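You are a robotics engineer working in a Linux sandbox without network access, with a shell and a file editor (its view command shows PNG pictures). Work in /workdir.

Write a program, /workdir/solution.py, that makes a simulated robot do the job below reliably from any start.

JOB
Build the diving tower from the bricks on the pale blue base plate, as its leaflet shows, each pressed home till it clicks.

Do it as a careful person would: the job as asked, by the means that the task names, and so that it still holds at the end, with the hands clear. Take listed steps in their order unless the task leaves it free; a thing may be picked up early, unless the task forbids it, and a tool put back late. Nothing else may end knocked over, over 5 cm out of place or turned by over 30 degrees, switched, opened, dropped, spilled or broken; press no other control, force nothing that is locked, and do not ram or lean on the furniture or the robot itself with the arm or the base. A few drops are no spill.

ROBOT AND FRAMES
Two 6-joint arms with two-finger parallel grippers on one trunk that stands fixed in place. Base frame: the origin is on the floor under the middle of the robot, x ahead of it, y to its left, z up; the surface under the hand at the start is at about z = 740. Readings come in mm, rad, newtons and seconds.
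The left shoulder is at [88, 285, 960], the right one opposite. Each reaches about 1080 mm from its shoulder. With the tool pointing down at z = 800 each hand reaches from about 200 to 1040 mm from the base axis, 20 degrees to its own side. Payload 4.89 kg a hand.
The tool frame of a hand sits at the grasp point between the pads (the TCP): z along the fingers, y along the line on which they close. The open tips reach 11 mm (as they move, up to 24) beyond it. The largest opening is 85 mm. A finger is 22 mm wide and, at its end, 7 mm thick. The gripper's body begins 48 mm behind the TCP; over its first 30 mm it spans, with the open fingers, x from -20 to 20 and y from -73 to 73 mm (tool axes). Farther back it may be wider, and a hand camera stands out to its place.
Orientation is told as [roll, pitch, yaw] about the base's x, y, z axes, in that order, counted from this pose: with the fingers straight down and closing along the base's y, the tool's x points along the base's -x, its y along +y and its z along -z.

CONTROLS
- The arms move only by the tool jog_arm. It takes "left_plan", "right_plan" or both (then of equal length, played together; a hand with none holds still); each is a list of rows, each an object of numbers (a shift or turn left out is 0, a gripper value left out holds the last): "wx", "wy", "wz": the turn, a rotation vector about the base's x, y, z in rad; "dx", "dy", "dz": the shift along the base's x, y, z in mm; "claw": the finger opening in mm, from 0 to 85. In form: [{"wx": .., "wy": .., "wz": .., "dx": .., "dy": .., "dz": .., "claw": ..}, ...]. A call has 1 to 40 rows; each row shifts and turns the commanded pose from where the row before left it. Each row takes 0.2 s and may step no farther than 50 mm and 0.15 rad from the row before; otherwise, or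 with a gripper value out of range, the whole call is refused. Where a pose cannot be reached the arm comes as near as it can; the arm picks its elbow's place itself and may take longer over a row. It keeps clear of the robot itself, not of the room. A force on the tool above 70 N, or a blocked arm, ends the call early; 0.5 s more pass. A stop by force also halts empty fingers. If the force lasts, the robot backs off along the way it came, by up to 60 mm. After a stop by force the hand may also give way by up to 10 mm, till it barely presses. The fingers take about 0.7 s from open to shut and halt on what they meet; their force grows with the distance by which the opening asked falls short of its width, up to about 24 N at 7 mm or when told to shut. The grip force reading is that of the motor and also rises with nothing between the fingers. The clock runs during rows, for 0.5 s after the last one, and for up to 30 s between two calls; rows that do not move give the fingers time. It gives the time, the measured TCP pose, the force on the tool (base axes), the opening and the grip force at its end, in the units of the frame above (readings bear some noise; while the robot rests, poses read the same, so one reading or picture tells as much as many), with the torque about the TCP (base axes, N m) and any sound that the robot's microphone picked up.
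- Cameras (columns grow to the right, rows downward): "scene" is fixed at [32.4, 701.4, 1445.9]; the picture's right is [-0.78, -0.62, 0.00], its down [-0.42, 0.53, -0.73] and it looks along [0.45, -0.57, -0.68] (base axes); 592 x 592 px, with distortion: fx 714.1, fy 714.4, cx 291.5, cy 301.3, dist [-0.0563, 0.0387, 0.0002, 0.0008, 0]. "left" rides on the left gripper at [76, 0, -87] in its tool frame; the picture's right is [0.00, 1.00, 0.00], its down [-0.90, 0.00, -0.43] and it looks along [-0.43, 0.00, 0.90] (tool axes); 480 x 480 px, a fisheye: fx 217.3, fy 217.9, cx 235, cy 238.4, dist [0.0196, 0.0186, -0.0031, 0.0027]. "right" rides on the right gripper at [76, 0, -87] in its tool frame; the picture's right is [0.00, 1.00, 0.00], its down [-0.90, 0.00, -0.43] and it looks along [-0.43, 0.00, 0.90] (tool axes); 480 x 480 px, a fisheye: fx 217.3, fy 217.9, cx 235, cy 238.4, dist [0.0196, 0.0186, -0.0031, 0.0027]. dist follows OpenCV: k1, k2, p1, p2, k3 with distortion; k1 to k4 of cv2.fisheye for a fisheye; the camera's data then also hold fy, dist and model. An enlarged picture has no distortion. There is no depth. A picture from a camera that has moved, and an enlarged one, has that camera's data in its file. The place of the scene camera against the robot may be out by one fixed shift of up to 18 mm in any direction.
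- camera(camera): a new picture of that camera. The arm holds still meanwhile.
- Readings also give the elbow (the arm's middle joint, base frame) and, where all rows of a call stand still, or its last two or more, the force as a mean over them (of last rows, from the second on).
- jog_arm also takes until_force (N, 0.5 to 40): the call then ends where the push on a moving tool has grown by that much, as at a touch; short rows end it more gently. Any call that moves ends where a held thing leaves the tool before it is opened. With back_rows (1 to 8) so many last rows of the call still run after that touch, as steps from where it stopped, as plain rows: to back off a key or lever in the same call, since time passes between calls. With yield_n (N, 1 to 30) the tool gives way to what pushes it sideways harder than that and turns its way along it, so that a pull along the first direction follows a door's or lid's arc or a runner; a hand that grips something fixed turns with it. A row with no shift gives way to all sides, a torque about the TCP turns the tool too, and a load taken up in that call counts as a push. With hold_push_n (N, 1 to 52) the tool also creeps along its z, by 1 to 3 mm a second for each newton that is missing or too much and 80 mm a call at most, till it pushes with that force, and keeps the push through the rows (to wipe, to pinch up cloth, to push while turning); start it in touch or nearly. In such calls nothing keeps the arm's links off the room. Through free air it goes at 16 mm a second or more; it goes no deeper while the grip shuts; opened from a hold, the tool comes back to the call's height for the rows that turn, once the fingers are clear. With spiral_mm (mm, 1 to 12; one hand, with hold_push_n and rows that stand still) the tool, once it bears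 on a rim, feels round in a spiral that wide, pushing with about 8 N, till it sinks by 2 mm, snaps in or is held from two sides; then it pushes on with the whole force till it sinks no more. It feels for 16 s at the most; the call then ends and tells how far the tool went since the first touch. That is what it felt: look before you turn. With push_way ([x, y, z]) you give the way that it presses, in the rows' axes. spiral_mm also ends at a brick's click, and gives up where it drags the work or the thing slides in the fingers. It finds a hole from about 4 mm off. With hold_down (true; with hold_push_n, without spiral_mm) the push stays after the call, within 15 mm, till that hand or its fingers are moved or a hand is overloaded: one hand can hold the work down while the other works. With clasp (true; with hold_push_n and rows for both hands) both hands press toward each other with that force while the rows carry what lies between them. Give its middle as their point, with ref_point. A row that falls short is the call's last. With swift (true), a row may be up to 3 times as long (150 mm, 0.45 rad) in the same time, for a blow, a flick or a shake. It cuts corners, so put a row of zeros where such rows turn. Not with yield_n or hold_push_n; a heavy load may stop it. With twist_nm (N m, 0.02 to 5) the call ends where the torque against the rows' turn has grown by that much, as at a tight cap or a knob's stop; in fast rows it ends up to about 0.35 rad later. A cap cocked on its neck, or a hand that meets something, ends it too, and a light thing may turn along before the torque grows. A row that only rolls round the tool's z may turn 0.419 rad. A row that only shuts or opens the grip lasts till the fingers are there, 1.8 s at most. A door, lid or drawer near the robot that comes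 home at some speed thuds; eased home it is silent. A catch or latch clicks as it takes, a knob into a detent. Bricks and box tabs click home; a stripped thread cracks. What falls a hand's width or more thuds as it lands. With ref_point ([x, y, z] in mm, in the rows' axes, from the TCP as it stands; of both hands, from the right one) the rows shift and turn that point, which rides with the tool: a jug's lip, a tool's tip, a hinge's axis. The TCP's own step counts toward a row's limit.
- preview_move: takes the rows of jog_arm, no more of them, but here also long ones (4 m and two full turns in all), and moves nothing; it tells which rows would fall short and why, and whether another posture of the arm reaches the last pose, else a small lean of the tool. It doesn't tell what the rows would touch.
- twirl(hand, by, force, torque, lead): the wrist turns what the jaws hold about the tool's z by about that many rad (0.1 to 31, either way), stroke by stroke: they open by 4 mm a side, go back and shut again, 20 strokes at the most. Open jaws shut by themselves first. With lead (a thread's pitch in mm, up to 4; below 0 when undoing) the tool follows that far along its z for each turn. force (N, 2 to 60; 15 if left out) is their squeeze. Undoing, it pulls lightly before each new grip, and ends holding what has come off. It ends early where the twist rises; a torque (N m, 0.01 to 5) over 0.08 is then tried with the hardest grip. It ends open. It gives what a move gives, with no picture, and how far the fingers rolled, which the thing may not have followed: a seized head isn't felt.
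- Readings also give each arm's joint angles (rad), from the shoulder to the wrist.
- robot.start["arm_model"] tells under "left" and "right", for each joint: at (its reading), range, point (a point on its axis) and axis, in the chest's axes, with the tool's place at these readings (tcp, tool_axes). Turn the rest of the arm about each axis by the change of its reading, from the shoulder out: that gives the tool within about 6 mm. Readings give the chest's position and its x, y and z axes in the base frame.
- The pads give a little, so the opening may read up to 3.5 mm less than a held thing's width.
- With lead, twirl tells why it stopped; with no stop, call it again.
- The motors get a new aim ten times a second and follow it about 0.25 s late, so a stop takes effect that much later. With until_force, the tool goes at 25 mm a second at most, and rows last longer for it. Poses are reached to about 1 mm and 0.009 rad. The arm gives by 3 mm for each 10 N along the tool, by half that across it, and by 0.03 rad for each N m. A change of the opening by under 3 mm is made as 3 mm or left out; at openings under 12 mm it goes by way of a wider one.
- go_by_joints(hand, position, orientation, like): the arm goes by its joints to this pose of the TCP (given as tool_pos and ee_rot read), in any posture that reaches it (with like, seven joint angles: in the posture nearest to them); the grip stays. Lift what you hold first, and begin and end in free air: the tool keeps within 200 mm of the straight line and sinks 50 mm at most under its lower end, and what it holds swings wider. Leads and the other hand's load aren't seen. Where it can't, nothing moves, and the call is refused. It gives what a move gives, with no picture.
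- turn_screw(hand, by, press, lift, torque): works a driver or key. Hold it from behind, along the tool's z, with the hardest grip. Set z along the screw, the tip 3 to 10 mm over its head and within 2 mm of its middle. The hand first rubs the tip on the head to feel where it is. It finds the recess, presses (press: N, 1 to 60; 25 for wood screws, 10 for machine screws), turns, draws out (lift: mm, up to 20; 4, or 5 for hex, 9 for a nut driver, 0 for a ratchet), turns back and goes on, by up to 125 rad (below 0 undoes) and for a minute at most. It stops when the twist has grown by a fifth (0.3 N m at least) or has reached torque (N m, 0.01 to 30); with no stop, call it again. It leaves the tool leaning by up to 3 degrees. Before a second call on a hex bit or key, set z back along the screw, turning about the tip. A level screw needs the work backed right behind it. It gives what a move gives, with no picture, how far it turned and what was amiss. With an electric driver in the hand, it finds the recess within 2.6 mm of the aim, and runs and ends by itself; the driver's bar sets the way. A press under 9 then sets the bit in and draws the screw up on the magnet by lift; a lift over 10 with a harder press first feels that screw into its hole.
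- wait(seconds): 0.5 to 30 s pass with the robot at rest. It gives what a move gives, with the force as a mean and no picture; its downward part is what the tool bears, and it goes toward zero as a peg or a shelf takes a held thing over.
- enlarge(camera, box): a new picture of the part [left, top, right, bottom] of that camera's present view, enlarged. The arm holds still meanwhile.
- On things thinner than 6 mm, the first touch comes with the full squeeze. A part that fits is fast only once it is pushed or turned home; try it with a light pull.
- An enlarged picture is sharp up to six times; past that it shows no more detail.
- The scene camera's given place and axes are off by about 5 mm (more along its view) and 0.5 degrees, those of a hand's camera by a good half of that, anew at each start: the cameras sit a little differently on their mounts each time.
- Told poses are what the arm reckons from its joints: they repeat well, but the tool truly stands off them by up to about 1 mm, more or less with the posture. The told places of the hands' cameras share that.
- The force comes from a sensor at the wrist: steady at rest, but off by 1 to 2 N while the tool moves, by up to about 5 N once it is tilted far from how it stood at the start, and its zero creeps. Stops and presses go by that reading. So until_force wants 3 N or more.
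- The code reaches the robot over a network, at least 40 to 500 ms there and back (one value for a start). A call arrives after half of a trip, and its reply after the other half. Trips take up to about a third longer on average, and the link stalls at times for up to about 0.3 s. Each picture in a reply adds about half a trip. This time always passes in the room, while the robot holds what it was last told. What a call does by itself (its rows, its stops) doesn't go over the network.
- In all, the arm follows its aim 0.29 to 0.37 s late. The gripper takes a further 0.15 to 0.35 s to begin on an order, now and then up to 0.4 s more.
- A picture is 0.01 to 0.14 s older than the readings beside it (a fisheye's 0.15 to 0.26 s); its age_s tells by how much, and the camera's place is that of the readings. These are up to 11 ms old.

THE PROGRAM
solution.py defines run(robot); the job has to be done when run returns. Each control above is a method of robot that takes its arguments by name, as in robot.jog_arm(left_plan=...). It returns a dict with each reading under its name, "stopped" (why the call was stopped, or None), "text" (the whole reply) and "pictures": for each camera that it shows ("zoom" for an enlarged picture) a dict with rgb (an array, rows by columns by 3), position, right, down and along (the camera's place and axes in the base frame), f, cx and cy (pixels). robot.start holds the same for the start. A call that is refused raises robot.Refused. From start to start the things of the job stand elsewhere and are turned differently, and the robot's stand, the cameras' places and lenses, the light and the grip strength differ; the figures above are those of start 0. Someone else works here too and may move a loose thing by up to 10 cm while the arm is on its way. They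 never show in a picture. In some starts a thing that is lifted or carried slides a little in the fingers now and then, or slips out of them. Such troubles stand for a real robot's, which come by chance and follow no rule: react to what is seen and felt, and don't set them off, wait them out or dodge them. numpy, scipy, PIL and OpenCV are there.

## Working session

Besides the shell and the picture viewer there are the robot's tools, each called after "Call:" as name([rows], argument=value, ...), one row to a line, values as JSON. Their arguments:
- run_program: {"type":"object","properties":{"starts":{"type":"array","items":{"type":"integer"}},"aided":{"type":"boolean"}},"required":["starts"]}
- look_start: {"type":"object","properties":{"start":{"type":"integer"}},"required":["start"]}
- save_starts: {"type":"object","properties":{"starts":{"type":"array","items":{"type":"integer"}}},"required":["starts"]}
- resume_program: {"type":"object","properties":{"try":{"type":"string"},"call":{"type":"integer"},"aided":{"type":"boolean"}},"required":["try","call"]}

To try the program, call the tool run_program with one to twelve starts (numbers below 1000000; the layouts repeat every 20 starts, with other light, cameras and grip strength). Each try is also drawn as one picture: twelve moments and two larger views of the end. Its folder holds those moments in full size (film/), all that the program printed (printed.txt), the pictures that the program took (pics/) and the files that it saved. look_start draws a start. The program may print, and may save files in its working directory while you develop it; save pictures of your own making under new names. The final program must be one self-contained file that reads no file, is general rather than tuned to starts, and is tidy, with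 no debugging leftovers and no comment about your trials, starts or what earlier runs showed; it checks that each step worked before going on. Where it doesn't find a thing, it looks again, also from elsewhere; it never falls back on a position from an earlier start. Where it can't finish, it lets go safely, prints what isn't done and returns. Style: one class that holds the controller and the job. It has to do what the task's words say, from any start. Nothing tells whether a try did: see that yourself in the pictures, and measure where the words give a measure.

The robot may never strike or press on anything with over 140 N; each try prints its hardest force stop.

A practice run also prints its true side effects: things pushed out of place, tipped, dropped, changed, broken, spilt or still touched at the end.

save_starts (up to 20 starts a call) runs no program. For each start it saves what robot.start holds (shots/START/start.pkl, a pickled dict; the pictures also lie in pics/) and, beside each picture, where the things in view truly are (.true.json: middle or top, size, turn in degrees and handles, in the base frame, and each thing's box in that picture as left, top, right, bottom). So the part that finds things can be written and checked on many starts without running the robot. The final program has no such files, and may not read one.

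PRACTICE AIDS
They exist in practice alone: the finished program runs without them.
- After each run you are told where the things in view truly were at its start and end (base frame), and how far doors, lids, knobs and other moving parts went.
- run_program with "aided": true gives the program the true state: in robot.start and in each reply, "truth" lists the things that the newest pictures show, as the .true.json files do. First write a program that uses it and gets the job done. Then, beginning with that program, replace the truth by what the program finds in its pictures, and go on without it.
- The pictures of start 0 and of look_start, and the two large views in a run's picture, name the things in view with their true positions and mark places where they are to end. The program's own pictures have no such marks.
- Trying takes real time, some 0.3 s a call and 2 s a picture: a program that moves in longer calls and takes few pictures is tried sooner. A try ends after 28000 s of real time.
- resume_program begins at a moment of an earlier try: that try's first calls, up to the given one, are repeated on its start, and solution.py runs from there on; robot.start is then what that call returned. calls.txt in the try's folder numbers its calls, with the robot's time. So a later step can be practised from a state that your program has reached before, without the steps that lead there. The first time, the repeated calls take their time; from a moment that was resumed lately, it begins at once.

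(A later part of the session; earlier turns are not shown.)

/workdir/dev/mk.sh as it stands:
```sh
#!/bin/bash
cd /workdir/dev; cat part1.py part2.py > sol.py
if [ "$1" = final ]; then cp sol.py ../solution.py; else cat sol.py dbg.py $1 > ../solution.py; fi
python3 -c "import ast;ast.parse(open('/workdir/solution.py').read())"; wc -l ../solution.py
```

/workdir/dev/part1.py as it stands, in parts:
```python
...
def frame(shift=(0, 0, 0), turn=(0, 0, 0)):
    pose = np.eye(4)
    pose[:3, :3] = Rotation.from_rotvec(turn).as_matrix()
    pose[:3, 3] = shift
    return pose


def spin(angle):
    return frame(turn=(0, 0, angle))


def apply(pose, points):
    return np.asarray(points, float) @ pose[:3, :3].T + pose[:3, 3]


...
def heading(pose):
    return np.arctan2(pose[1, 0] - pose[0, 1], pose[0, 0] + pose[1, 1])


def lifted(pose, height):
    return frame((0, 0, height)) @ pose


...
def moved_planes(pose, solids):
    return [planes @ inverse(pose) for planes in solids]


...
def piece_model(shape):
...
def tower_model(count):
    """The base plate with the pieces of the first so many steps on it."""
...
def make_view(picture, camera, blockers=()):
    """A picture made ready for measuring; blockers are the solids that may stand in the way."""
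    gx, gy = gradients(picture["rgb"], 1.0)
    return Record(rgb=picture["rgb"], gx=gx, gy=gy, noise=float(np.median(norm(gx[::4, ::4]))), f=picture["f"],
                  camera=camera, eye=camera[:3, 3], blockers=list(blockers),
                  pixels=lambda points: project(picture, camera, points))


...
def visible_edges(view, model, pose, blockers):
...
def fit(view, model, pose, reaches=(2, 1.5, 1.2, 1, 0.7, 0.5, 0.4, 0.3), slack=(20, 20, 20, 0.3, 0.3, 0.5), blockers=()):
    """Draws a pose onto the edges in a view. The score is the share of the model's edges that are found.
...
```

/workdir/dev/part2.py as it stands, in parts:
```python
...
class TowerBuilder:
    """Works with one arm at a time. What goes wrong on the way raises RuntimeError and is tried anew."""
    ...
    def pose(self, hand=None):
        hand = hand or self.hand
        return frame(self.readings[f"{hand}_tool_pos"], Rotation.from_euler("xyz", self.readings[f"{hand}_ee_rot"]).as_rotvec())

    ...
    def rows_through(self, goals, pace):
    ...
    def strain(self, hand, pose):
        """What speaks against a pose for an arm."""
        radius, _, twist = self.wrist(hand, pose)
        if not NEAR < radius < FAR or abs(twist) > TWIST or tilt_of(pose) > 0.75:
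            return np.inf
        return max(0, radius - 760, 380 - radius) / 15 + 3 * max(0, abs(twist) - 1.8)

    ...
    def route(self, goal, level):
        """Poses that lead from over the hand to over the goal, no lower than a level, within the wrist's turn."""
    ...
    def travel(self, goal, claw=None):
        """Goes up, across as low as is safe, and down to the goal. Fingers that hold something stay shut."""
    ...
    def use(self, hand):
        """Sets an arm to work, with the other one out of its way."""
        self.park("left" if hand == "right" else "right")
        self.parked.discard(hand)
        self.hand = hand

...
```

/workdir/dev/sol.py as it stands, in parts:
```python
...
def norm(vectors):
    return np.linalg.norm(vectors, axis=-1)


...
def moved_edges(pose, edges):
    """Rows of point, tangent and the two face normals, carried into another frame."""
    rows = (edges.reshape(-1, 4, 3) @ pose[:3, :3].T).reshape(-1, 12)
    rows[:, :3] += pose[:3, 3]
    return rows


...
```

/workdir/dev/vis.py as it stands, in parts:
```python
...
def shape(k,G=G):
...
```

```bash
cd /workdir && echo == 28; grep -n -m1 -B8 -A3 "fell short" runs/012_start28/printed.txt | cut -c1-200; echo == 22;  awk '/Step 7/{f=1} f{print} /Trying anew/{if(f)exit}' runs/012_start22/printed.txt | cut -c1-170 | tail -n 62 | grep -v "track_held"; grep -c . runs/012_start22/calls.txt; head -5 runs/012_start22/calls.txt | cut -c1-200
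```

```text
== 28
247- measure #97 (0.0s): red 2x4 brick 0.81 [376.5  33.5 753.3] h-105.2 t0.4 moved 3.67
248- track_tower #98 (0.1s): 0.63 [394.7 -21.2 746.5] h-105.2 t0.2 OFF 0.08 0.02 0.41 rot [ 0.4 -0.2  0. ] apart 0.14
249-Step 7: the red 2x4 brick is home.
250- plan #98 (1.6s): yellow 2x6 plate left grip [ 0.   0.  25.1] h0.0 t0.0 open 45.5 cost 23.4
251-   jog 297 r n20  [ 480.2 -420.6 1299.2] h0.2 t0.2 F[-0.1  0.3 -0.2] w85.3  
252-   jog 303 l n27  [ 260.5 -199.5  841. ] h37.7 t0.8 F[-0.2  0.6  0.2] w46.0  
253-   jog 304 l n2  [ 260.6 -199.3  841.1] h37.7 t0.6 F[-0.2  0.9  0. ] w46.0  
254-   jog 305 l n2  [ 260.6 -199.3  841.1] h37.7 t0.6 F[-0.3  0.8  0.3] w46.0  
255:Trying anew: the left arm fell short of a pose.
256- plan #98 (1.4s): yellow 2x6 plate left grip [ 0.   0.  25.1] h0.0 t0.0 open 45.5 cost 20.0
257-   jog 308 l n2  [ 260.6 -199.3  841.1] h37.7 t0.6 F[-0.1  0.6  0.3] w46.0  
258-   jog 309 l n2  [ 260.6 -199.3  841.1] h37.7 t0.6 F[-0.4  0.7  0.2] w46.0  
== 22
 measure #126 (0.0s): yellow 2x6 plate 0.76 [520.6 186.6 778.3] h177.9 t0.8 moved 0.30
 track_tower #127 (0.1s): 0.71 [487.3 155.7 750.6] h177.9 t0.6 OFF -0.01 0.18 2.52 rot [-0.1  0.9 -0. ] apart 0.22
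   jog 322 l n6 uf [521.9 186.7 798.9] h-2.0 t0.5 F[0.  1.  1.4] w31.7 TOUCH 
   jog 324 l n4  [521.9 186.7 798.6] h-2.0 t0.6 F[-3.8  1.9 15. ] w31.7  
   jog 325 l n2  [522.  186.7 798.6] h-2.0 t0.6 F[0.4 1.1 4.1] w31.7  
  PRESS 8 -0.30 0.29 -0.98 -0.01 1.08 -0.05 tip 0.8 sank 0.3 click False
   jog 326 l n3  [522.2 186.5 802.2] h-2.0 t0.3 F[ 0.3 -0.1 -0.9] w31.7  
 measure #128 (0.0s): yellow 2x6 plate 0.75 [521.1 186.3 778.2] h177.9 t1.3 moved 0.60
 track_tower #129 (0.1s): 0.71 [487.8 155.3 750.8] h178.0 t0.7 OFF 0.05 0.15 2.32 rot [-0.1  1.5 -0.1] apart 0.29
   jog 328 l n2  [522.5 186.6 808.2] h-2.0 t1.1 F[ 0.5  0.7 -1.9] w31.7  
 measure #130 (0.0s): yellow 2x6 plate 0.77 [520.8 186.3 784.3] h177.9 t0.6 moved 0.08
 track_tower #131 (1.0s): 0.70 [486.9 155.3 757.8] h178.0 t1.8 OFF -0.00 0.13 2.26 rot [-0.3  1.4 -0.1] apart 0.19
   jog 330 l n2  [522.5 186.8 814.2] h-2.0 t2.4 F[ 0.9  0.1 -1.6] w31.7  
 measure #132 (0.0s): yellow 2x6 plate 0.77 [520.3 186.5 790.3] h177.9 t1.7 moved 0.05
 track_tower #133 (0.8s): 0.61 [485.8 155.4 764.5] h178.2 t2.5 OFF -0.38 0.15 2.04 rot [-0.2  0.8 -0.3] apart 0.65
   jog 333 l n2  [522.5 186.6 819.1] h-2.0 t3.1 F[-0.2  0.6 -2. ] w31.7  
 measure #134 (0.0s): yellow 2x6 plate 0.77 [520.  186.5 795.2] h177.9 t2.2 moved 0.14
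 track_tower #135 (0.2s): 0.70 [485.2 155.6 769.9] h178.0 t3.5 OFF -0.17 0.23 2.01 rot [-0.5  1.2 -0.1] apart 0.46
   jog 334 l n2  [523.  187.2 825.6] h-2.1 t4.3 F[-0.1  0.3 -1.5] w31.7  
 measure #136 (0.0s): yellow 2x6 plate 0.77 [520.  186.7 801.7] h177.9 t3.6 moved 0.19
 track_tower #137 (1.0s): 0.73 [484.6 155.6 777.5] h177.9 t5.0 OFF -0.10 0.19 2.15 rot [ 0.   1.5 -0. ] apart 0.40
   jog 337 l n2  [523.4 187.1 831.3] h-2.1 t6.0 F[ 0.1  0.1 -2.1] w31.7  
 measure #138 (0.0s): yellow 2x6 plate 0.78 [519.8 186.7 807.4] h177.9 t5.1 moved 0.17
 track_tower #139 (0.6s): 0.71 [483.7 155.6 784.3] h178.0 t6.2 OFF -0.33 0.25 1.79 rot [-0.3  1.1 -0.1] apart 0.69
   jog 340 l n6 uf [523.5 187.2 822.1] h-2.1 t6.0 F[-0.3  0.1 -0.7] w31.7  
   jog 342 l n4  [523.7 187.2 815.5] h-2.1 t6.0 F[-0.4  0.  -1.1] w31.7  
  PRESS 8 -1.40 -0.06 -7.34 -0.26 1.09 -0.10 tip 0.8 sank 6.6 click False
   jog 343 l n1  [523.7 187.2 815.5] h-2.1 t6.0 F[-0.3  0.8 -0.2] w36.8  
   jog 345 l n5  [524.5 187.4 854.5] h-2.1 t6.0 F[ 0.3 -0.3 -0.6] w36.8  
 measure #140 (0.9s): yellow 2x6 plate 0.34 NONE [520.1 186.8 791.6] h177.9 t5.1
   jog 347 l n3  [524.5 187.7 915.2] h-2.1 t6.0 F[ 0.  -0.2 -0.5] w36.8  
   jog 349 l n3  [524.5 186.7 964.8] h-2.1 t6.0 F[ 0.8  0.1 -0.6] w59.5  
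   jog 350 l n4  [524.8 187.4 903.8] h-2.1 t6.0 F[0.2 0.4 0.1] w59.5  
 measure #141 (0.6s): yellow 2x6 plate 0.84 [520.7 189.5 775.4] h176.8 t1.1 moved 21.26
   jog 354 l n5  [ 503.8  156.  1030.6] h0.1 t0.1 F[ 0.9  1.  -0.8] w85.1  
 calibrate #143 (0.2s): left [-74.7   0.5  88.3] 0.79
   jog 359 l n6  [ 683.6  155.7 1029. ] h0.1 t0.0 F[ 0.3  0.2 -0.2] w85.1  
 calibrate #147 (0.2s): left [-74.7   0.5  88.3] 0.79
   jog 367 l n9  [ 503.4  355.3 1030.7] h-0.2 t0.1 F[ 0.7  0.1 -0.7] w85.1  
 calibrate #151 (0.2s): left [-74.7   0.5  88.3] 0.79
   jog 372 l n9  [ 480.5  420.2 1300.3] h-0.2 t0.1 F[ 0.2 -0.2 -0.9] w85.1  
   jog 376 r n14  [ 503.8  -43.9 1030.3] h-0.0 t0.3 F[-0.1 -0.4 -0.4] w84.8  
 calibrate #155 (0.2s): right [-76.3  -2.9  85.2] 0.86
   jog 382 r n14  [ 480.7 -420.  1299.6] h0.2 t0.4 F[-0.3  1.3 -0.5] w84.8  
   jog 385 l n11  [ 683.   356.1 1030.3] h0.2 t0.2 F[-0.2  1.1  0.2] w85.1  
 calibrate #159 (0.2s): left [-74.7   0.5  88.3] 0.79
   jog 390 l n11  [ 479.8  419.8 1299.8] h0.2 t0.3 F[ 0.5  0.8 -0.1] w85.1  
   jog 394 r n16  [ 682.7  -44.8 1029.7] h-0.1 t0.3 F[-0.2  0.   0.3] w84.8  
 calibrate #162 (0.0s): right [-76.3  -2.9  85.2] 0.86
   jog 401 r n16  [ 480.3 -419.6 1299.9] h-0.1 t0.3 F[ 0.4  0.6 -0.8] w84.8  
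   jog 404 l n11  [ 343.1  256.4 1030.1] h-0.1 t0.3 F[0.5 0.7 0.6] w85.1  
 calibrate #166 (0.2s): left [-74.7   0.5  88.3] 0.79
   jog 410 l n9  [ 343.8   54.8 1029.9] h-0.1 t0.2 F[0.2 0.9 0.1] w85.1  
 calibrate #171 (0.2s): left [-74.7   0.5  88.3] 0.79
Trying anew: the base plate isn't to be seen.
1208
1 3.4 s jog_arm
2 6.2 s jog_arm
3 6.3 s enlarge
4 6.8 s enlarge
5 7.2 s enlarge
```

```bash
cd /workdir && for s in 24 29; do echo "=== $s"; grep -n -B4 -A8 "isn't where" runs/012_start$s/printed.txt | grep -v jog | cut -c1-250; done; echo === 31;  grep -n -B12 -A3 "wasn't where" runs/012_start31/printed.txt | cut -c1-200; grep -n "search_plate\|^Step" runs/012_start31/printed.txt; echo === 25; grep -n -B7  "met something" runs/012_start25/printed.txt | cut -c1-200
```

```text
=== 24
31- plan #41 (0.1s): white 2x4 brick right grip [ 0.   0.  31.3] h0.0 t0.0 open 45.5 cost 0.0
34- measure #42 (1.1s): white 2x4 brick 0.12 NONE [ 504.7 -128.1  746.5] h-26.7 t0.7
35:Trying anew: the white 2x4 brick isn't where it was last seen.
36-  TRUTH [('white four bri', [417.0, -169.0, 758.0], -15.0, 0), ('red four brick', [478.0, -216.0, 758.0], -4.0, 0), ('orange three b', [640.0, -158.0, 751.0], 151.0, 12)] lost at [ 504.7 -128.1  746.5]
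39- note #44 (0.0s): white 2x4 brick [ 414.3 -168.9  746.4] h-15.1 t1.0 0.86
40- search_near #44 (0.7s): done
41- survey #44 (0.0s): missing {} loose 10
42- plan #44 (0.1s): white 2x4 brick right grip [ 0.   0.  31.3] h0.0 t0.0 open 45.5 cost 0.2
=== 29
387- plan #126 (0.0s): orange 2x3 plate right grip [ 0.   4.2 24.8] h-90.0 t11.5 open 61.5 cost 105.5
390- measure #127 (0.7s): orange 2x3 plate 0.27 NONE [ 904.  -175.2  741.2] h84.9 t12.5
391:Trying anew: the orange 2x3 plate isn't where it was last seen.
392-  TRUTH [('orange three b', [958.0, -108.0, 745.0], 89.0, 0)] lost at [ 904.  -175.2  741.2]
395- note #130 (0.0s): orange 2x3 plate [ 959.5 -108.7  736.7] h89.2 t0.5 0.83
396- search_near #130 (1.2s): done
397- survey #130 (0.0s): missing {} loose 3
398- plan #130 (0.0s): orange 2x3 plate right grip [ 0.   7.9 25.6] h-90.0 t21.8 open 61.5 cost 114.5
=== 31
139- measure #69 (0.0s): yellow 2x6 plate 0.72 [ 461.6 -422.2  778.5] h79.6 t4.1 moved 0.64
140- track_held #69 (0.0s): [-16.3   0.1 -25.1] h-0.1 t0.4
141-   jog 185 r n2  [ 464.5 -407.9  815.5] h79.7 t3.8 F[-0.8  0.3 -0.9] w31.7  
142-   jog 189 r n13  [430.9  -0.7 872.6] h106.6 t0.3 F[-0.1 -0.4  0.4] w31.7  
143-   jog 190 r n2  [431.   -2.1 861.1] h106.6 t0.3 F[-0.5  1.2  0.4] w31.7  
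144- measure #70 (0.0s): yellow 2x6 plate 0.68 [435.7 -17.6 835.9] h106.5 t0.4 moved 0.13
145- track_held #70 (0.0s): [-16.3  -0.  -25.1] h-0.1 t0.3
146-   jog 196 r n16  [ 433.6  -55.5 1030.2] h0.0 t0.2 F[-0.5  0.8 -0.2] w31.7  
147- calibrate #71 (0.0s): right [-79.3  -0.9  89.4] 0.84
148-   jog 200 r n6  [ 613.6  -56.5 1030.4] h0.1 t0.2 F[-0.2  1.6 -0.3] w31.7  
149- calibrate #74 (0.0s): right [-79.3  -0.9  89.4] 0.84
150- search_plate #76 (3.6s): [413.  -56.4 746.7] h-73.4 t0.2 0.72
151:Trying anew: the base plate wasn't where it was last seen.
152-   jog 207 r n17  [429.6  -0.1 860.6] h106.3 t0.1 F[0.6 0.7 0.2] w31.7  
153- measure #77 (0.1s): yellow 2x6 plate 0.68 [434.2 -15.8 835.6] h106.2 t0.2 moved 0.24
154- track_held #77 (0.1s): [-16.3  -0.  -25. ] h-0.0 t0.2
4: search_plate #3 (1.1s): [413.8 -58.2 746.9] h106.2 t0.3 0.80
59:Step 2: the white 2x4 brick is home.
92:Step 3: the red 2x4 brick is home.
127:Step 4: the white 2x4 brick is home.
150: search_plate #76 (3.6s): [413.  -56.4 746.7] h-73.4 t0.2 0.72
171:Step 5: the yellow 2x6 plate is home.
225:Step 6: the red slope is home.
271:Step 7: the red 2x4 brick is home.
=== 25
65- measure #44 (0.9s): red 2x4 brick 0.87 [218.6   9.7 743.7] h74.9 t7.0 moved 7.36
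66- plan #44 (0.1s): red 2x4 brick left grip [ 0.   0.  31.3] h180.0 t0.0 open 45.5 cost 2.0
67-   jog 98 l n2  [210.8  10.4 814.9] h-104.9 t7.4 F[-0.5  0.1 -0.2] w45.1  
68-   jog 99 l n2  [210.6   9.1 806.6] h-105.5 t6.9 F[ 0.   0.2 -0.4] w45.1  
69- measure #45 (0.0s): red 2x4 brick 0.85 [219.2   9.6 743.6] h74.8 t7.1 moved 0.65
70-   jog 102 l n8 uf [214.1   9.9 784.2] h-104.9 t6.9 F[0.3 0.5 0.2] w45.1  
71-   jog 103 l n3  [209.8   9.5 824. ] h-104.9 t6.9 F[-0.3  0.3 -0.1] w45.1  
72:Trying anew: the fingers met something beside the red 2x4 brick.
--
442- measure #147 (0.5s): green slope 0.89 [ 223.2 -105.9  741.8] h61.3 t8.9 moved 9.84
443- plan #147 (0.0s): green slope right grip [ 0.   0.  27.8] h0.0 t0.0 open 45.5 cost 5.2
444-   jog 523 r n2  [ 214.2 -106.7  815.2] h61.3 t9.0 F[-0.2 -1.   0.4] w45.1  
445-   jog 524 r n2  [ 213.2 -106.3  800.9] h61.3 t8.8 F[ 0.6 -0.8  0. ] w45.1  
446- measure #148 (0.0s): green slope 0.88 [ 223.5 -105.6  741.5] h61.4 t9.2 moved 0.63
447-   jog 526 r n8 uf [ 217.2 -105.4  784.6] h61.3 t9.4 F[-0.2 -1.3  0.2] w45.1  
448-   jog 528 r n3  [ 209.9 -105.7  824. ] h61.3 t9.4 F[-0.4 -1.  -0.3] w45.1  
449:Trying anew: the fingers met something beside the green slope.
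--
452- measure #149 (0.0s): green slope 0.90 [ 223.5 -105.5  741.7] h61.3 t9.0 moved 0.42
453- plan #149 (0.0s): green slope right grip [ 0.   0.  27.8] h0.0 t0.0 open 45.5 cost 25.2
454-   jog 531 r n2  [ 214.5 -105.6  815. ] h61.8 t8.8 F[-0.5 -0.9  0.3] w45.1  
455-   jog 532 r n2  [ 214.5 -106.2  801.2] h61.3 t8.8 F[-0.4 -0.8  0.1] w45.1  
456- measure #150 (0.0s): green slope 0.88 [ 223.7 -105.5  741.8] h61.3 t9.2 moved 0.22
457-   jog 535 r n8 uf [ 216.2 -105.7  785.5] h61.2 t9.6 F[ 0.1 -0.6 -0.1] w45.1  
458-   jog 536 r n3  [ 209.3 -105.9  824.5] h61.4 t9.5 F[ 0.2 -0.9 -0.6] w45.1  
459:Trying anew: the fingers met something beside the green slope.
```

View /workdir/start0/pics/000_scene.png

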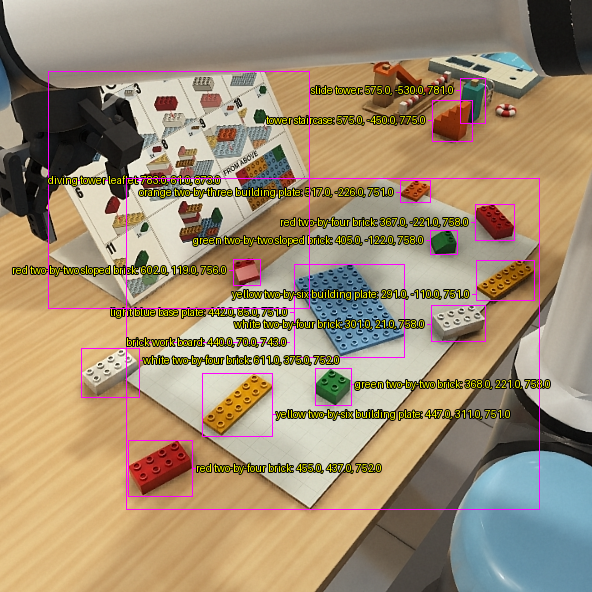

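```bash
cd /workdir/dev && cat > x_prev.py <<'EOF'
def run(robot):
    b = TowerBuilder(robot)
    import builtins
    out = open('log.txt', 'w')
    b.use('left')
    b.travel(frame((450, 100, 950)), 85)
    first = True
    for (x, y) in ((260, -204), (218, 10), (223, -105), (200, 100), (180, 0), (300, -300), (240, 200)):
        for h in range(-180, 180, 45):
            goal = frame((x, y, 772), (0, 0, np.radians(h)))
            if not np.isfinite(b.strain('left', goal)):
                print(x, y, h, 'strain', file=out); continue
            rows = b.rows_through(b.route(goal, 900)[::3] + [lifted(goal, 100), goal], 1000)
            r = robot.preview_move(left_plan=rows)
            if first: print({k: v for k, v in r.items() if k != 'pictures'}, file=out); first = False
            print(x, y, h, len(rows), r['text'][:420].replace('\n', ' | '), file=out)
    out.close()
EOF
./mk.sh x_prev.py
```

```text
1199 ../solution.py
```

Call:
run_program(starts=[28], aided=true)

```text
start 28: the program ran to its end; ended at 14 s after 44 calls; force stops 0; side effects: none; picture: runs/013_start28/film.png
truly, at the start (base frame, mm): light blue base plate middle [396.0, -22.0, 751.0], turned -104.0 degrees; white two-by-four brick middle [259.0, -89.0, 758.0], turned -10.0 degrees; red two-by-four brick middle [328.0, 282.0, 752.0], turned -161.0 degrees; white two-by-four brick middle [519.0, 133.0, 758.0], turned -88.0 degrees; yellow two-by-six building plate middle [270.0, -11.0, 751.0], turned -42.0 degrees; red two-by-two sloped brick middle [485.0, 231.0, 757.0], turned -121.0 degrees; red two-by-four brick middle [430.0, -192.0, 758.0], turned 83.0 degrees; yellow two-by-six building plate middle [260.0, -204.0, 751.0], turned -141.0 degrees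; orange two-by-three building plate middle [544.0, -289.0, 750.0], turned 155.0 degrees; green two-by-two brick middle [354.0, 140.0, 758.0], turned -145.0 degrees; green two-by-two sloped brick middle [341.0, -319.0, 758.0], turned 137.0 degrees; tower staircase middle [525.0, -600.0, 775.0], turned -90.0 degrees; diving tower leaflet middle [705.0, -186.0, 873.0], turned -96.0 degrees; water chute middle [688.0, -667.0, 788.0], turned -90.0 degrees; beaded lane line middle [625.0, -675.0, 763.0], turned -90.0 degrees; wooden parts holder middle [660.0, -675.0, 784.0], turned -90.0 degrees
truly, at the end (base frame, mm): light blue base plate middle [396.0, -22.0, 751.0], turned -104.0 degrees; white two-by-four brick middle [259.0, -89.0, 758.0], turned -10.0 degrees; red two-by-four brick middle [328.0, 282.0, 752.0], turned -161.0 degrees; white two-by-four brick middle [519.0, 133.0, 758.0], turned -88.0 degrees; yellow two-by-six building plate middle [270.0, -11.0, 751.0], turned -42.0 degrees; red two-by-two sloped brick middle [485.0, 231.0, 757.0], turned -121.0 degrees; red two-by-four brick middle [430.0, -192.0, 758.0], turned 83.0 degrees; yellow two-by-six building plate middle [260.0, -204.0, 751.0], turned -141.0 degrees; orange two-by-three building plate middle [544.0, -289.0, 750.0], turned 155.0 degrees; green two-by-two brick middle [354.0, 140.0, 758.0], turned -145.0 degrees; green two-by-two sloped brick middle [341.0, -319.0, 758.0], turned 137.0 degrees; brick work board middle [386.0, -74.0, 743.0], turned -90.0 degrees; diving tower leaflet middle [705.0, -186.0, 873.0], turned -96.0 degrees
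   jog 3 r n10  [ 479.4 -419.9 1300.2] h0.1 t0.1 F[ 0.7  0.3 -0.1] w85.3  
   jog 5 l n6  [450.1 100.4 950.1] h0.0 t0.2 F[0.1 0.9 0. ] w85.3
```

```bash
cd /workdir && cut -c1-330 runs/013_start28/log.txt | grep -v strain
```

```text
{'stopped': None, 'text': 'every row is in reach', 'every row is in reach': '', 'truth': [{'name': 'light blue base plate', 'centre': [396.0, -22.0, 751.0], 'size': [160.0, 96.0, 11.0], 'yaw': -104.0, 'tilt': 0, 'foot_top_z': [746.0, 757.0]}, {'name': 'white two-by-four brick', 'centre': [259.0, -89.0, 758.0], 'size': [64.0, 32.
260 -204 -180 11 every row is in reach
260 -204 -135 9 every row is in reach
260 -204 -90 7 every row is in reach
260 -204 -45 6 every row is in reach
260 -204 0 6 every row is in reach
260 -204 45 8 left hand would fall short: row 8 (row 8: the arm would meet the other arm; short by 81.0 mm and 0.0 rad; another posture of the arm reaches the last pose)
260 -204 90 10 every row is in reach
218 10 -180 11 every row is in reach
218 10 -135 9 every row is in reach
218 10 -90 7 left hand would fall short: row 7 (row 7: the arm would meet the robot's body; short by 33.0 mm and 0.0 rad; no clear posture reaches the last pose from here; it does with the tool turned by [0.0, 0.524, 0.0] rad about the base axes)
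218 10 -45 5 every row is in reach
218 10 0 5 every row is in reach
218 10 45 7 every row is in reach
218 10 90 9 left hand would fall short: row 9 (row 9: the arm would meet the robot's body; short by 31.0 mm and 0.0 rad; no clear posture reaches the last pose from here; it does with the tool turned by [0.0, 0.262, 0.0] rad about the base axes)
223 -105 -180 11 every row is in reach
223 -105 -135 9 every row is in reach
223 -105 -90 7 every row is in reach
223 -105 -45 6 every row is in reach
223 -105 0 6 every row is in reach
223 -105 45 8 every row is in reach
223 -105 90 10 every row is in reach
200 100 -180 11 every row is in reach
200 100 -135 9 left hand would fall short: row 9 (row 9: the arm would meet the robot's body; short by 41.0 mm and 0.0 rad; no clear posture reaches the last pose from here)
200 100 -90 7 left hand would fall short: row 7 (row 7: the arm would meet the robot's body; short by 41.0 mm and 0.0 rad; no clear posture reaches the last pose from here)
200 100 -45 5 left hand would fall short: row 5 (row 5: the arm would meet the robot's body; short by 41.0 mm and 0.0 rad; no clear posture reaches the last pose from here)
200 100 0 5 every row is in reach
200 100 45 7 left hand would fall short: row 7 (row 7: the arm would meet the robot's body; short by 41.0 mm and 0.0 rad; no clear posture reaches the last pose from here)
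200 100 90 9 left hand would fall short: row 9 (row 9: the arm would meet the robot's body; short by 41.0 mm and 0.0 rad; no clear posture reaches the last pose from here)
180 0 -180 11 every row is in reach
180 0 -135 9 left hand would fall short: row 9 (row 9: the arm would meet the robot's body; short by 41.0 mm and 0.0 rad; no clear posture reaches the last pose from here)
180 0 -90 7 left hand would fall short: row 7 (row 7: the arm would meet the robot's body; short by 41.0 mm and 0.0 rad; no clear posture reaches the last pose from here)
180 0 -45 6 left hand would fall short: row 6 (row 6: the arm would meet the robot's body; short by 41.0 mm and 0.0 rad; no clear posture reaches the last pose from here)
180 0 0 6 every row is in reach
180 0 45 8 left hand would fall short: row 8 (row 8: the arm would meet the robot's body; short by 41.0 mm and 0.0 rad; no clear posture reaches the last pose from here)
180 0 90 10 left hand would fall short: row 10 (row 10: the arm would meet the robot's body; short by 41.0 mm and 0.0 rad; no clear posture reaches the last pose from here)
300 -300 -180 11 every row is in reach
300 -300 -135 9 every row is in reach
300 -300 -90 7 every row is in reach
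300 -300 -45 7 every row is in reach
300 -300 0 7 every row is in reach
300 -300 45 9 every row is in reach
300 -300 90 11 every row is in reach
```

```bash
cd /workdir && ls runs/012_start31/pics | sed -n 1,6p; cat > dev/vw.py <<'EOF'
import pickle, glob, sys, numpy as np, cv2
from PIL import Image
sys.path.insert(0, '/workdir/dev')
def load(run):
    out = []
    with open(f'/workdir/runs/{run}/views.pkl', 'rb') as f:
        while True:
            try: out.append(pickle.load(f))
            except EOFError: break
    files = sorted(glob.glob(f'/workdir/runs/{run}/pics/*_zoom.png'), key=lambda p: int(p.split('/')[-1].split('_')[0]))
    for m, p in zip(out, files): m['file'] = p
    return {m['n']: m for m in out}
def view(S, m):
    pic = dict(m['pic'], rgb=np.array(Image.open(m['file']).convert('RGB')))
    return S.make_view(pic, m['camera'], m['blockers'])
def draw(S, v, items, scale=1):
    img = cv2.resize(v.rgb, None, fx=scale, fy=scale).copy()
    for model, pose, *c in items:
        e = S.visible_edges(v, model, pose, ())
        for p in v.pixels(S.apply(pose, e[:, :3])) * scale:
            cv2.circle(img, (int(round(p[0])), int(round(p[1]))), 1, c[0] if c else (255, 0, 255), -1)
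    return img
def save(imgs, cols, size=520, name='/workdir/dev/m.png'):
    imgs = [cv2.resize(i, (size, size), interpolation=cv2.INTER_AREA) for i in imgs]
    while len(imgs) % cols: imgs.append(np.zeros_like(imgs[0]))
    Image.fromarray(np.vstack([np.hstack(imgs[i:i + cols]) for i in range(0, len(imgs), cols)])).save(name)
EOF
cat > /tmp/a.py <<'EOF'
import sys; sys.path.insert(0,'/workdir/dev')
import vw, sol as S, numpy as np
V=vw.load('012_start31'); W=vw.load('012_start22')
print(len(V), V[71]['file'])
ims=[vw.view(S,V[n]).rgb for n in (70,71)]+[vw.view(S,W[n]).rgb for n in (142,144)]
print(ims[0].shape)
vw.save(ims,2,500)
EOF
python3 /tmp/a.py
```

```text
000_left.json
000_left.png
000_right.json
000_right.png
000_scene.json
000_scene.png
1236 /workdir/runs/012_start31/pics/168_zoom.png
(480, 480, 3)
```

View /workdir/dev/m.png

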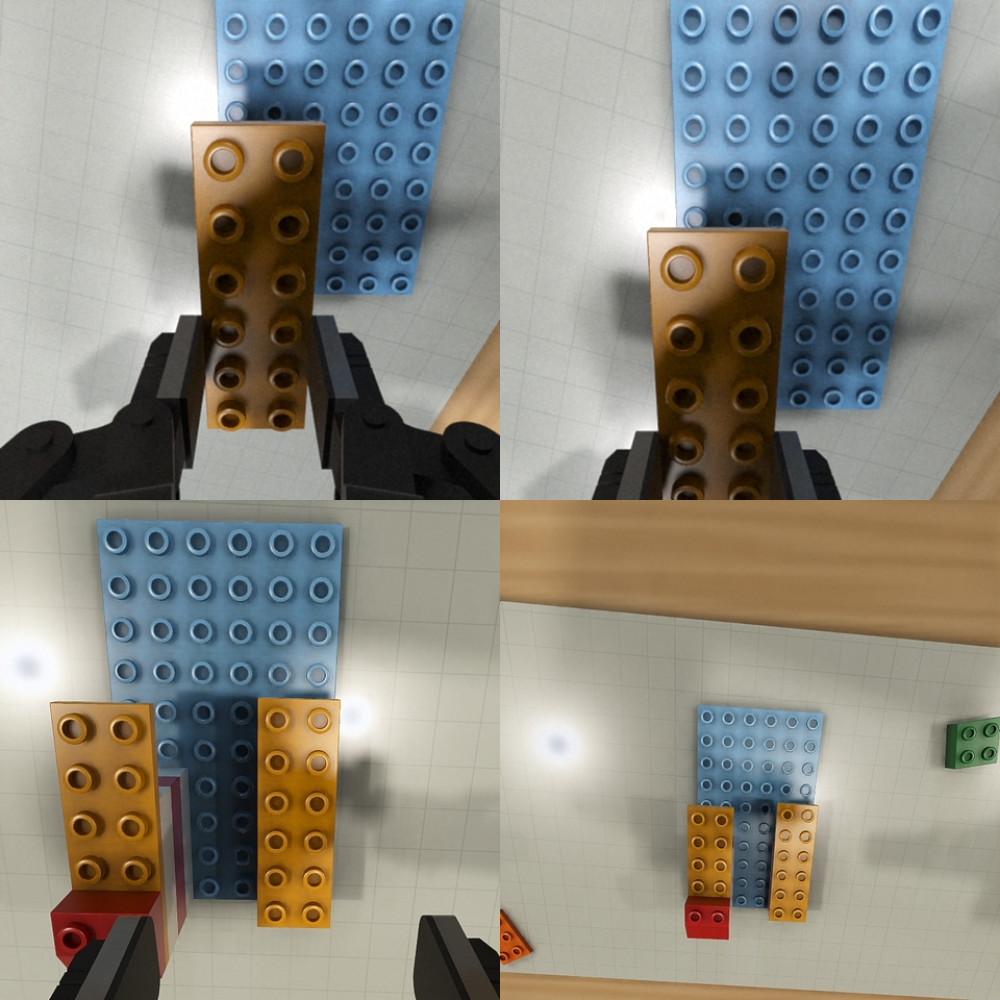

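```bash
cd /workdir && grep -n "track_tower" runs/012_start31/printed.txt | sed -n 8,22p | cut -c1-140; cat > /tmp/a.py <<'EOF'
import sys; sys.path.insert(0,'/workdir/dev')
import vw, sol as S, numpy as np
from itertools import product
np.set_printoptions(precision=1,suppress=True)
V=vw.load('012_start31'); W=vw.load('012_start22')
v=vw.view(S,V[71])
plate=S.frame((413,-56.4,746.7))@S.spin(np.radians(-73.4))
held=S.frame((435.7,-17.6,835.9))@S.spin(np.radians(106.5))
bl=S.moved_planes(held,S.piece_model('2x6 plate').solids)
m=S.tower_model(3)
f=S.fit(v,m,plate,slack=(10,10,4,.015,.015,.2),blockers=bl); print(f.score,f.pose[:3,3],np.degrees(S.heading(f.pose)))
ims=[vw.draw(S,v,[(m,plate)],2),vw.draw(S,v,[(m,f.pose)],2)]
vw.save(ims,2,700)
EOF
python3 /tmp/a.py
```

```text
115: track_tower #64 (0.1s): 0.70 [413.3 -56.1 746.4] h-73.6 t0.5 OFF 0.20 0.31 7.52 rot [-0.1  0.3  0.1] apart 0.47
126: track_tower #66 (0.1s): 0.73 [413.4 -56.1 746.6] h-73.5 t0.4 OFF 0.27 -0.18 -0.31 rot [ 0.1 -0.   0. ] apart 0.38
155: track_tower #78 (0.2s): 0.80 [414.2 -57.3 746.7] h-73.6 t0.2 OFF 2.00 1.32 25.08 rot [-0.  -0.1 -0.2] apart 2.52
159: track_tower #80 (0.1s): 0.75 [414.1 -57.1 746.5] h-73.6 t0.3 OFF 0.05 0.26 8.55 rot [-0.1 -0.  -0.2] apart 0.42
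170: track_tower #82 (0.1s): 0.79 [414.3 -57.  746.4] h-73.7 t0.2 OFF 0.05 -0.08 0.08 rot [-0.4 -0.3 -0. ] apart 0.10
211: track_tower #92 (0.3s): 0.71 [414.1 -56.  747.2] h-73.4 t0.2 OFF -0.46 0.13 24.33 rot [ 0.1 -0.  -0.3] apart 0.58
215: track_tower #94 (0.1s): 0.71 [414.2 -55.9 747.4] h-73.3 t0.2 OFF -0.24 -0.09 7.96 rot [-0.3  0.1  0.4] apart 0.41
224: track_tower #96 (0.1s): 0.69 [414.2 -56.4 747.6] h-73.4 t0.2 OFF 0.15 -0.03 0.11 rot [ 0.3  0.5 -0. ] apart 0.34
244: track_tower #101 (0.2s): 0.69 [414.5 -56.4 747.8] h-73.4 t0.5 OFF 0.23 0.46 25.58 rot [ 0.8 -0.2  0.3] apart 0.86
248: track_tower #103 (0.1s): 0.64 [414.3 -56.7 747.4] h-73.4 t0.4 OFF -0.39 -0.19 8.52 rot [ 0.2  0.1 -0.4] apart 0.62
252: track_tower #105 (0.1s): 0.64 [414.3 -56.3 747.5] h-73.5 t0.4 OFF 0.17 -0.52 7.84 rot [ 0.1  0.2 -0.3] apart 0.73
256: track_tower #107 (0.1s): 0.63 [414.4 -56.7 747.6] h-73.5 t0.3 OFF 0.65 0.58 7.85 rot [ 0.3  0.1 -0.3] apart 1.08
260: track_tower #109 (0.1s): 0.64 [414.4 -56.6 747.6] h-73.5 t0.3 OFF 0.15 -0.39 7.80 rot [-0.1  0.1 -0.3] apart 0.55
270: track_tower #111 (0.1s): 0.65 [414.3 -57.3 747.4] h-73.7 t0.2 OFF -0.03 -0.24 -0.39 rot [-0.2  0.1  0.1] apart 0.30
0.7964541014070593 [414.5 -57.3 746.7] -73.48082328638893
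```

View /workdir/dev/m.png

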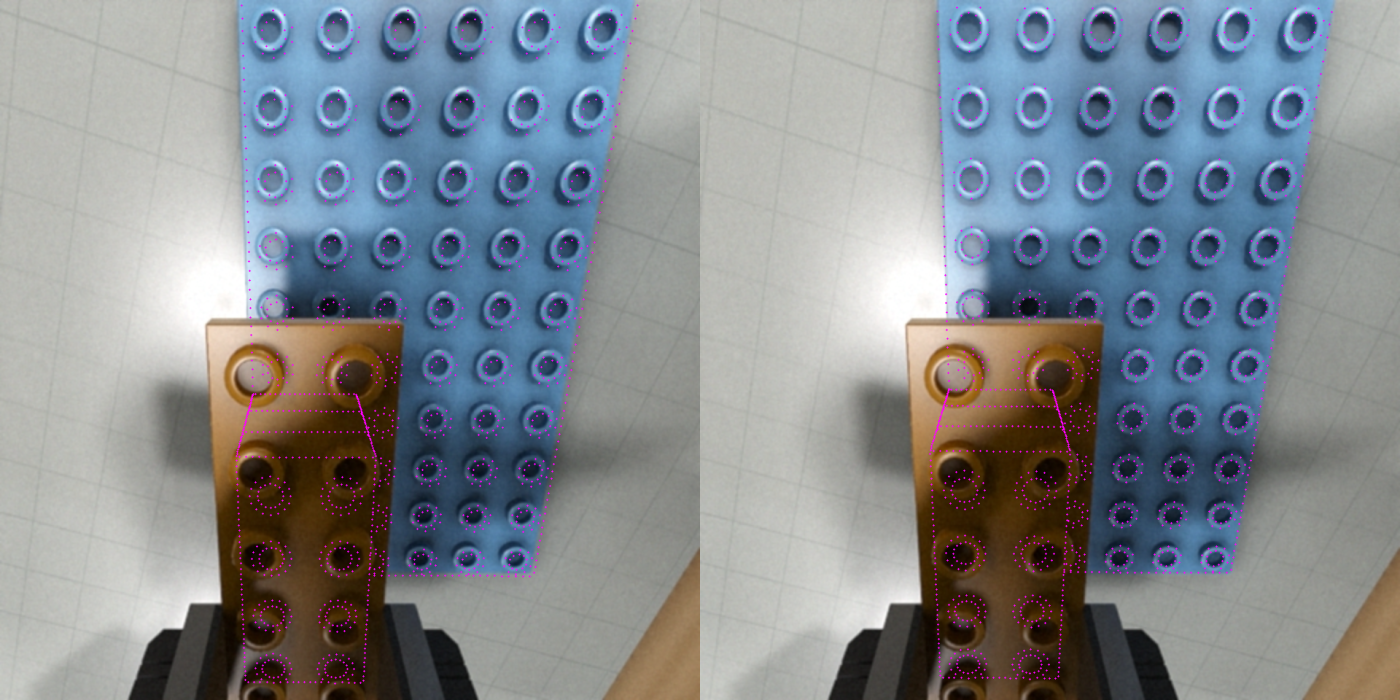

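```bash
cd /workdir && for s in 22 23 24 25 26 27 28 29 30 31; do echo -n "$s: "; grep -B1 "HEARD" runs/012_start$s/printed.txt | grep -v '^--' | sed -E 's/.*F\[ *([-0-9.]+) +([-0-9.]+) +([-0-9.]+) *\].*/\3/' | paste -sd' ' | awk '{for(i=1;i<NF;i+=2) printf "%d-%d ", $i, $(i+1); print ""}'; done; tail -48 runs/012_start29/printed.txt | grep -v "F\[ *-\?[01]\.[0-9 ]* *-\?[01]\.[0-9 ]* *-\?[01]\.[0-9 ]*\]" | cut -c1-150; python3 -c "
import pickle,numpy as np
np.set_printoptions(precision=2,suppress=True)
s=pickle.load(open('shots/0/start.pkl','rb'))
m=s['arm_model']['left']
for k in m: print(k, np.array(m[k]).tolist())
print([k for k in s])
"
```

```text
22: 21-31 18-27 21-28 21-30 0-16 16-28 
23: 20-30 20-30 19-29 18-28 0-14 0-16 16-32 0-16 2-13 0-14 
24: 0-16 15-34 20-30 20-25 0-14 20-28 19-29 15-30 0-9 14-35 
25: 0-15 19-29 18-37 18-33 -1-18 0-12 15-30 15-31 0-15 0-14 
26: 17-31 16-31 17-32 17-29 0-16 20-28 19-36 0-17 0-16 0-21 
27: 20-26 16-26 20-26 16-23 0-13 19-23 16-31 14-28 0-13 0-14 
28: 21-30 16-31 21-28 21-29 0-16 16-27 
29: 19-23 19-24 19-24 18-33 1-13 16-23 16-30 14-27 0-13 
30: 20-26 19-30 19-27 19-27 
31: 21-29 21-29 20-30 20-26 1-15 17-32 
 measure #167 (0.0s): green slope 0.72 [769.4 223.5 778.2] h-159.5 t1.0 moved 0.34
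 track_held #167 (0.0s): [ -0.2  -0.1 -31.2] h-0.3 t1.5
 track_tower #168 (0.8s): 0.60 [720.7 171.9 744.3] h20.6 t1.0 OFF 0.28 0.14 7.77 rot [-0.  -0.2 -0.1] apart 0.43
   jog 765 l n4  [769.1 224.  805. ] h-159.3 t1.5 F[-5.3  1.4 18.3] w31.6  
   jog 766 l n4  [770.3 223.9 800.2] h-159.3 t1.8 F[-6.3  1.9 24.5] w31.6  
   jog 769 l n4  [770.2 223.9 790.6] h-159.3 t1.8 F[-4.1  3.1 23.5] w31.6  
   jog 772 l n2  [770.2 223.8 790.6] h-159.3 t1.8 F[0.9 1.4 5.6] w31.6  
   jog 773 l n2  [770.  223.8 790.6] h-159.3 t1.7 F[1.4 1.5 4.5] w31.6  
  PRESS 11 -0.32 -0.78 3.55 0.09 -0.22 -0.09 tip 7.9 sank 14.6 click False
 measure #169 (0.4s): green slope 0.86 [767.9 223.5 770.2] h-159.3 t1.6 moved 11.81
 track_tower #170 (0.8s): 0.59 [719.6 171.4 744.2] h20.7 t0.8 OFF 0.26 -0.02 -0.16 rot [ 0.5 -1.7 -0. ] apart 0.36
   jog 788 l n5 uf [775.9 226.  817.7] h-69.3 t0.7 F[-1.5  0.   4.4] w0.0  
   jog 790 l n4  [776.  226.  817.5] h-69.3 t0.7 F[-6.2  1.2 20.7] w0.0  
   jog 792 l n4  [776.1 226.  817.4] h-69.3 t0.5 F[-9.1  1.9 32.8] w0.0  
   jog 793 l n2  [776.1 225.9 817.5] h-69.3 t0.6 F[-2.8  1.9 16.5] w0.0  
   jog 794 l n2  [776.1 225.9 817.6] h-69.2 t0.6 F[0.3 1.1 6.5] w0.0  
   jog 796 l n2  [776.1 225.8 817.7] h-69.2 t0.6 F[0.9 0.9 4.3] w0.0  
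  PRESS 11 top sank 0.0 click False
 press_from_above #170 (0.1s): done
 measure #171 (0.0s): green slope 0.84 [767.8 224.1 770.5] h-159.2 t1.6 moved 0.75
 track_tower #172 (0.1s): 0.63 [718.9 171.9 744.7] h20.6 t0.9 OFF 0.00 -0.01 0.07 rot [ 0.2 -1.1  0.1] apart 0.43
   jog 809 l n4  [775.4 226.7 817.3] h-69.3 t0.7 F[-5.9  1.6 19.3] w0.0  
   jog 811 l n4  [775.6 226.6 817.2] h-69.3 t0.8 F[-9.1  2.2 31.2] w0.0  
   jog 812 l n2  [775.7 226.6 817.3] h-69.3 t0.9 F[-4.7  1.2 15.5] w0.0  
   jog 814 l n2  [775.8 226.6 817.4] h-69.3 t1.0 F[-2.1  0.3  7.3] w0.0  
   jog 815 l n2  [775.8 226.5 817.5] h-69.3 t1.0 F[-1.8  0.5  5.3] w0.0  
   jog 816 l n2  [775.8 226.5 817.5] h-69.3 t1.0 F[-1.   0.5  3.8] w0.0  
  PRESS 11 top sank 0.0 click False
 press_from_above #172 (0.0s): done
 measure #173 (0.0s): green slope 0.85 [768.  224.  770.5] h-159.4 t1.6 moved 0.31
 track_tower #174 (0.1s): 0.62 [718.8 172.2 744.9] h20.4 t1.1 OFF 0.08 0.10 0.01 rot [ 0.2 -0.9  0.2] apart 0.31
Step 11: the green slope is home.
The diving tower is built.
 build #174 (56.6s): real 1282 sim 825.8
at [-0.20246, 0.02251, 0.0, 1.82527, 1.84848, 1.57097, -0.20263]
range [[-2.96706, 2.96706], [-1.65806, 1.95477], [0.0, 0.0], [0.03491, 2.86234], [-1.15192, 4.76475], [-2.96706, 2.96706], [-3.05433, 3.05433]]
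point [[60.0, 420.0, 0.0], [87.8, 284.8, 0.0], [87.8, 284.8, 0.0], [70.8, 415.1, 424.9], [440.1, 490.9, 317.7], [465.7, 366.5, 317.7], [563.7, 386.6, 217.8]]
axis [[0.0, 0.0, -1.0], [-0.2011, 0.9796, 0.0], [0.0, 0.0, 0.0], [-0.2011, 0.9796, 0.0], [0.2011, -0.9796, 0.0], [0.9796, 0.2011, 0.0008], [-0.0007, -0.0004, 1.0]]
slides [False, False, False, False, False, False, False]
tcp [563.8, 386.7, 75.8]
tool_axes [[-1.0, 0.0001, -0.0007], [0.0001, 1.0, 0.0004], [0.0007, 0.0004, -1.0]]
['stopped', 'text', 'time', 'left_tool_pos', 'left_ee_rot', 'left_wrist_force', 'left_torque', 'left_width', 'left_finger_force', 'left_joint angles', 'left_elbow', 'right_tool_pos', 'right_ee_rot', 'right_wrist_force', 'right_torque', 'right_width', 'right_finger_force', 'right_joint angles', 'right_elbow', 'chest position', 'chest axes', 'pictures', 'arm_model']
```

```bash
cd /workdir/dev && cp part1.py part1_v1.py && cp part2.py part2_v1.py && cat > /tmp/b.py <<'EOF'
import sys; sys.path.insert(0,'/workdir/dev')
import vw, sol as S, numpy as np, re, pickle
# gather tower views with reference poses from run 012
cases=[]
for s in range(22,32):
    run=f'012_start{s}'; V=vw.load(run); built=0; last=None
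    for line in open(f'/workdir/runs/{run}/printed.txt'):
        if line.startswith('Step'): built+=1
        m=re.match(r' measure #(\d+).*?: (\w+) (.*?) ([\d.]+) \[(.*?)\] h(\S+) t(\S+)',line)
        if m: last=(int(m[1]),m[3],np.array(m[5].split(),float),float(m[6]),float(m[7]))
        m=re.match(r' track_tower #(\d+).*?: ([\d.]+) \[(.*?)\] h(\S+) t(\S+)',line)
        if m and float(m[5])<1.5:
            n=int(m[1]); plate=S.frame(np.array(m[3].split(),float))@S.spin(np.radians(float(m[4])))
            cover=(last[1],S.frame(last[2])@S.spin(np.radians(last[3])))
            cases.append(dict(run=run,meta=V[n],built=built,plate=plate,cover=cover,score=float(m[2])))
pickle.dump(cases,open('/workdir/dev/towers.pkl','wb'))
print(len(cases), np.percentile([c['score'] for c in cases],[0,1,5,25,50,75,100]))
for b in range(10): print(b, np.percentile([c['score'] for c in cases if c['built']==b],[0,10,50,100]))
EOF
python3 /tmp/b.py
```

```text
373 [0.52   0.5572 0.58   0.63   0.69   0.74   0.84  ]
0 [0.52  0.56  0.705 0.84 ]
1 [0.56 0.58 0.72 0.78]
2 [0.58  0.615 0.755 0.81 ]
3 [0.64 0.65 0.77 0.83]
4 [0.6   0.662 0.7   0.83 ]
5 [0.59 0.6  0.64 0.78]
6 [0.56 0.68 0.7  0.76]
7 [0.56  0.598 0.68  0.75 ]
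8 [0.58  0.593 0.68  0.74 ]
9 [0.58  0.581 0.61  0.72 ]
```

```bash
cd /workdir/dev && cat > newvis.py <<'EOF'
from sol import *
DIRECTIONS = 12

def edge_maps(view, spread):
    """For edges of each direction, how sure it is that one runs within some pixels of each pixel."""
    xx, yy, xy = (a.sum(-1) for a in (view.gx * view.gx, view.gy * view.gy, view.gx * view.gy))
    disc = cv2.getStructuringElement(cv2.MORPH_ELLIPSE, (2 * int(spread / 2) + 1,) * 2)
    grid = np.dstack(np.meshgrid(*(np.arange(n, dtype=np.float32) for n in xx.shape[::-1])))
    maps = []
    for angle in np.arange(DIRECTIONS) * np.pi / DIRECTIONS:
        normal = np.float32([-np.sin(angle), np.cos(angle)])
        across = normal[0] ** 2 * xx + normal[1] ** 2 * yy + 2 * normal.prod() * xy
        quality = (3 * across - 2 * (xx + yy)).clip(0) / (across + (4 * view.noise) ** 2 + 1e-12)
        beside = np.maximum(*(cv2.remap(across, grid + side * normal, None, cv2.INTER_LINEAR) for side in (-1, 1)))
        maps.append(cv2.GaussianBlur(cv2.dilate(quality * (across > 0.8 * beside), disc), (0, 0), max(spread / 2, 0.6)))
    return np.array(maps) - np.mean(maps, axis=0)


def match(view, maps, edges, shifts):
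    """How well edges agree with a view at each of many shifts."""
    pixels = view.pixels(edges[:, :3] + shifts.mean(0))
    along = view.pixels(edges[:, :3] + shifts.mean(0) + 0.1 * edges[:, 3:6]) - pixels
    direction = np.rint(np.arctan2(along[:, 1], along[:, 0]) * DIRECTIONS / np.pi).astype(int) % DIRECTIONS
    pixels = np.rint(view.pixels(shifts[:, None] + edges[:, :3])).astype(int).clip(0, np.array(maps.shape[:0:-1]) - 1)
    return maps[direction, pixels[..., 1], pixels[..., 0]].mean(1)


def nudged(view, model, pose, blockers=(), reach=7):
    """A pose, shifted on the level to where its edges agree best with a view."""
    edges = moved_edges(pose, visible_edges(view, model, pose, blockers))
    if len(edges) < 30:
        return pose
    steps = np.arange(-reach, reach + 0.1, 0.7)
    shifts = np.array(list(product(steps, steps, (0,))))
    maps = edge_maps(view, 0.6 * view.f / norm(pose[:3, 3] - view.eye))
    return frame(shifts[match(view, maps, edges[::len(edges) // 700 + 1], shifts).argmax()]) @ pose
EOF
cat > /tmp/c.py <<'EOF'
import sys; sys.path.insert(0,'/workdir/dev')
import vw, sol as S, newvis as N, numpy as np, pickle, time
cases=pickle.load(open('/workdir/dev/towers.pkl','rb'))[::3]
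rng=np.random.default_rng(0); res=[]
for c in cases:
    v=vw.view(S,c['meta']); m=S.tower_model(c['built'])
    o=dict(slack=(10,10,4,.015,.015,.2),blockers=S.moved_planes(c['cover'][1],S.piece_model(c['cover'][0]).solids))
    ref=S.fit(v,m,c['plate'],**o)
    for amp in (1.5,5):
        g=S.frame(np.r_[rng.uniform(-amp,amp,2),rng.uniform(-1,1)])@ref.pose@S.spin(rng.uniform(-.004,.004)*amp)
        a=S.fit(v,m,g,**o); t=time.time(); g2=N.nudged(v,m,g,o['blockers']); t=time.time()-t
        b=S.fit(v,m,g2,**o); b2=S.fit(v,m,g2,reaches=(1.2,1,.7,.5,.4,.3),**o)
        d=lambda f: np.linalg.norm((S.apply(f.pose,m.studs)-S.apply(ref.pose,m.studs))[:,:2],axis=1).max()
        res.append((amp,ref.score,a.score,d(a),b.score,d(b),b2.score,d(b2),t))
res=np.array(res); np.set_printoptions(precision=2,suppress=True)
for amp in (1.5,5):
    r=res[res[:,0]==amp]
    print(amp,len(r),'plain bad',(r[:,3]>.7).sum(),'nudged bad',(r[:,5]>.7).sum(),'short bad',(r[:,7]>.7).sum(),'t',r[:,8].mean(), 'median d', np.median(r[:,[3,5,7]],axis=0))
    print(r[(r[:,5]>.7)|(r[:,7]>.7)|(r[:,3]>.7)&(amp<2)][:12])
EOF
python3 /tmp/c.py
```

```text
1.5 125 plain bad 4 nudged bad 0 short bad 0 t 0.09733323860168457 median d [0.04 0.04 0.04]
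[[1.5  0.63 0.44 1.62 0.62 0.02 0.62 0.02 0.09]
 [1.5  0.66 0.29 1.46 0.66 0.01 0.66 0.01 0.1 ]
 [1.5  0.55 0.29 2.16 0.56 0.15 0.56 0.15 0.1 ]
 [1.5  0.79 0.38 1.97 0.79 0.05 0.79 0.05 0.1 ]]
5 125 plain bad 77 nudged bad 0 short bad 1 t 0.09845701217651368 median d [2.15 0.04 0.04]
[[5.   0.63 0.14 7.37 0.63 0.01 0.34 2.22 0.1 ]]
```

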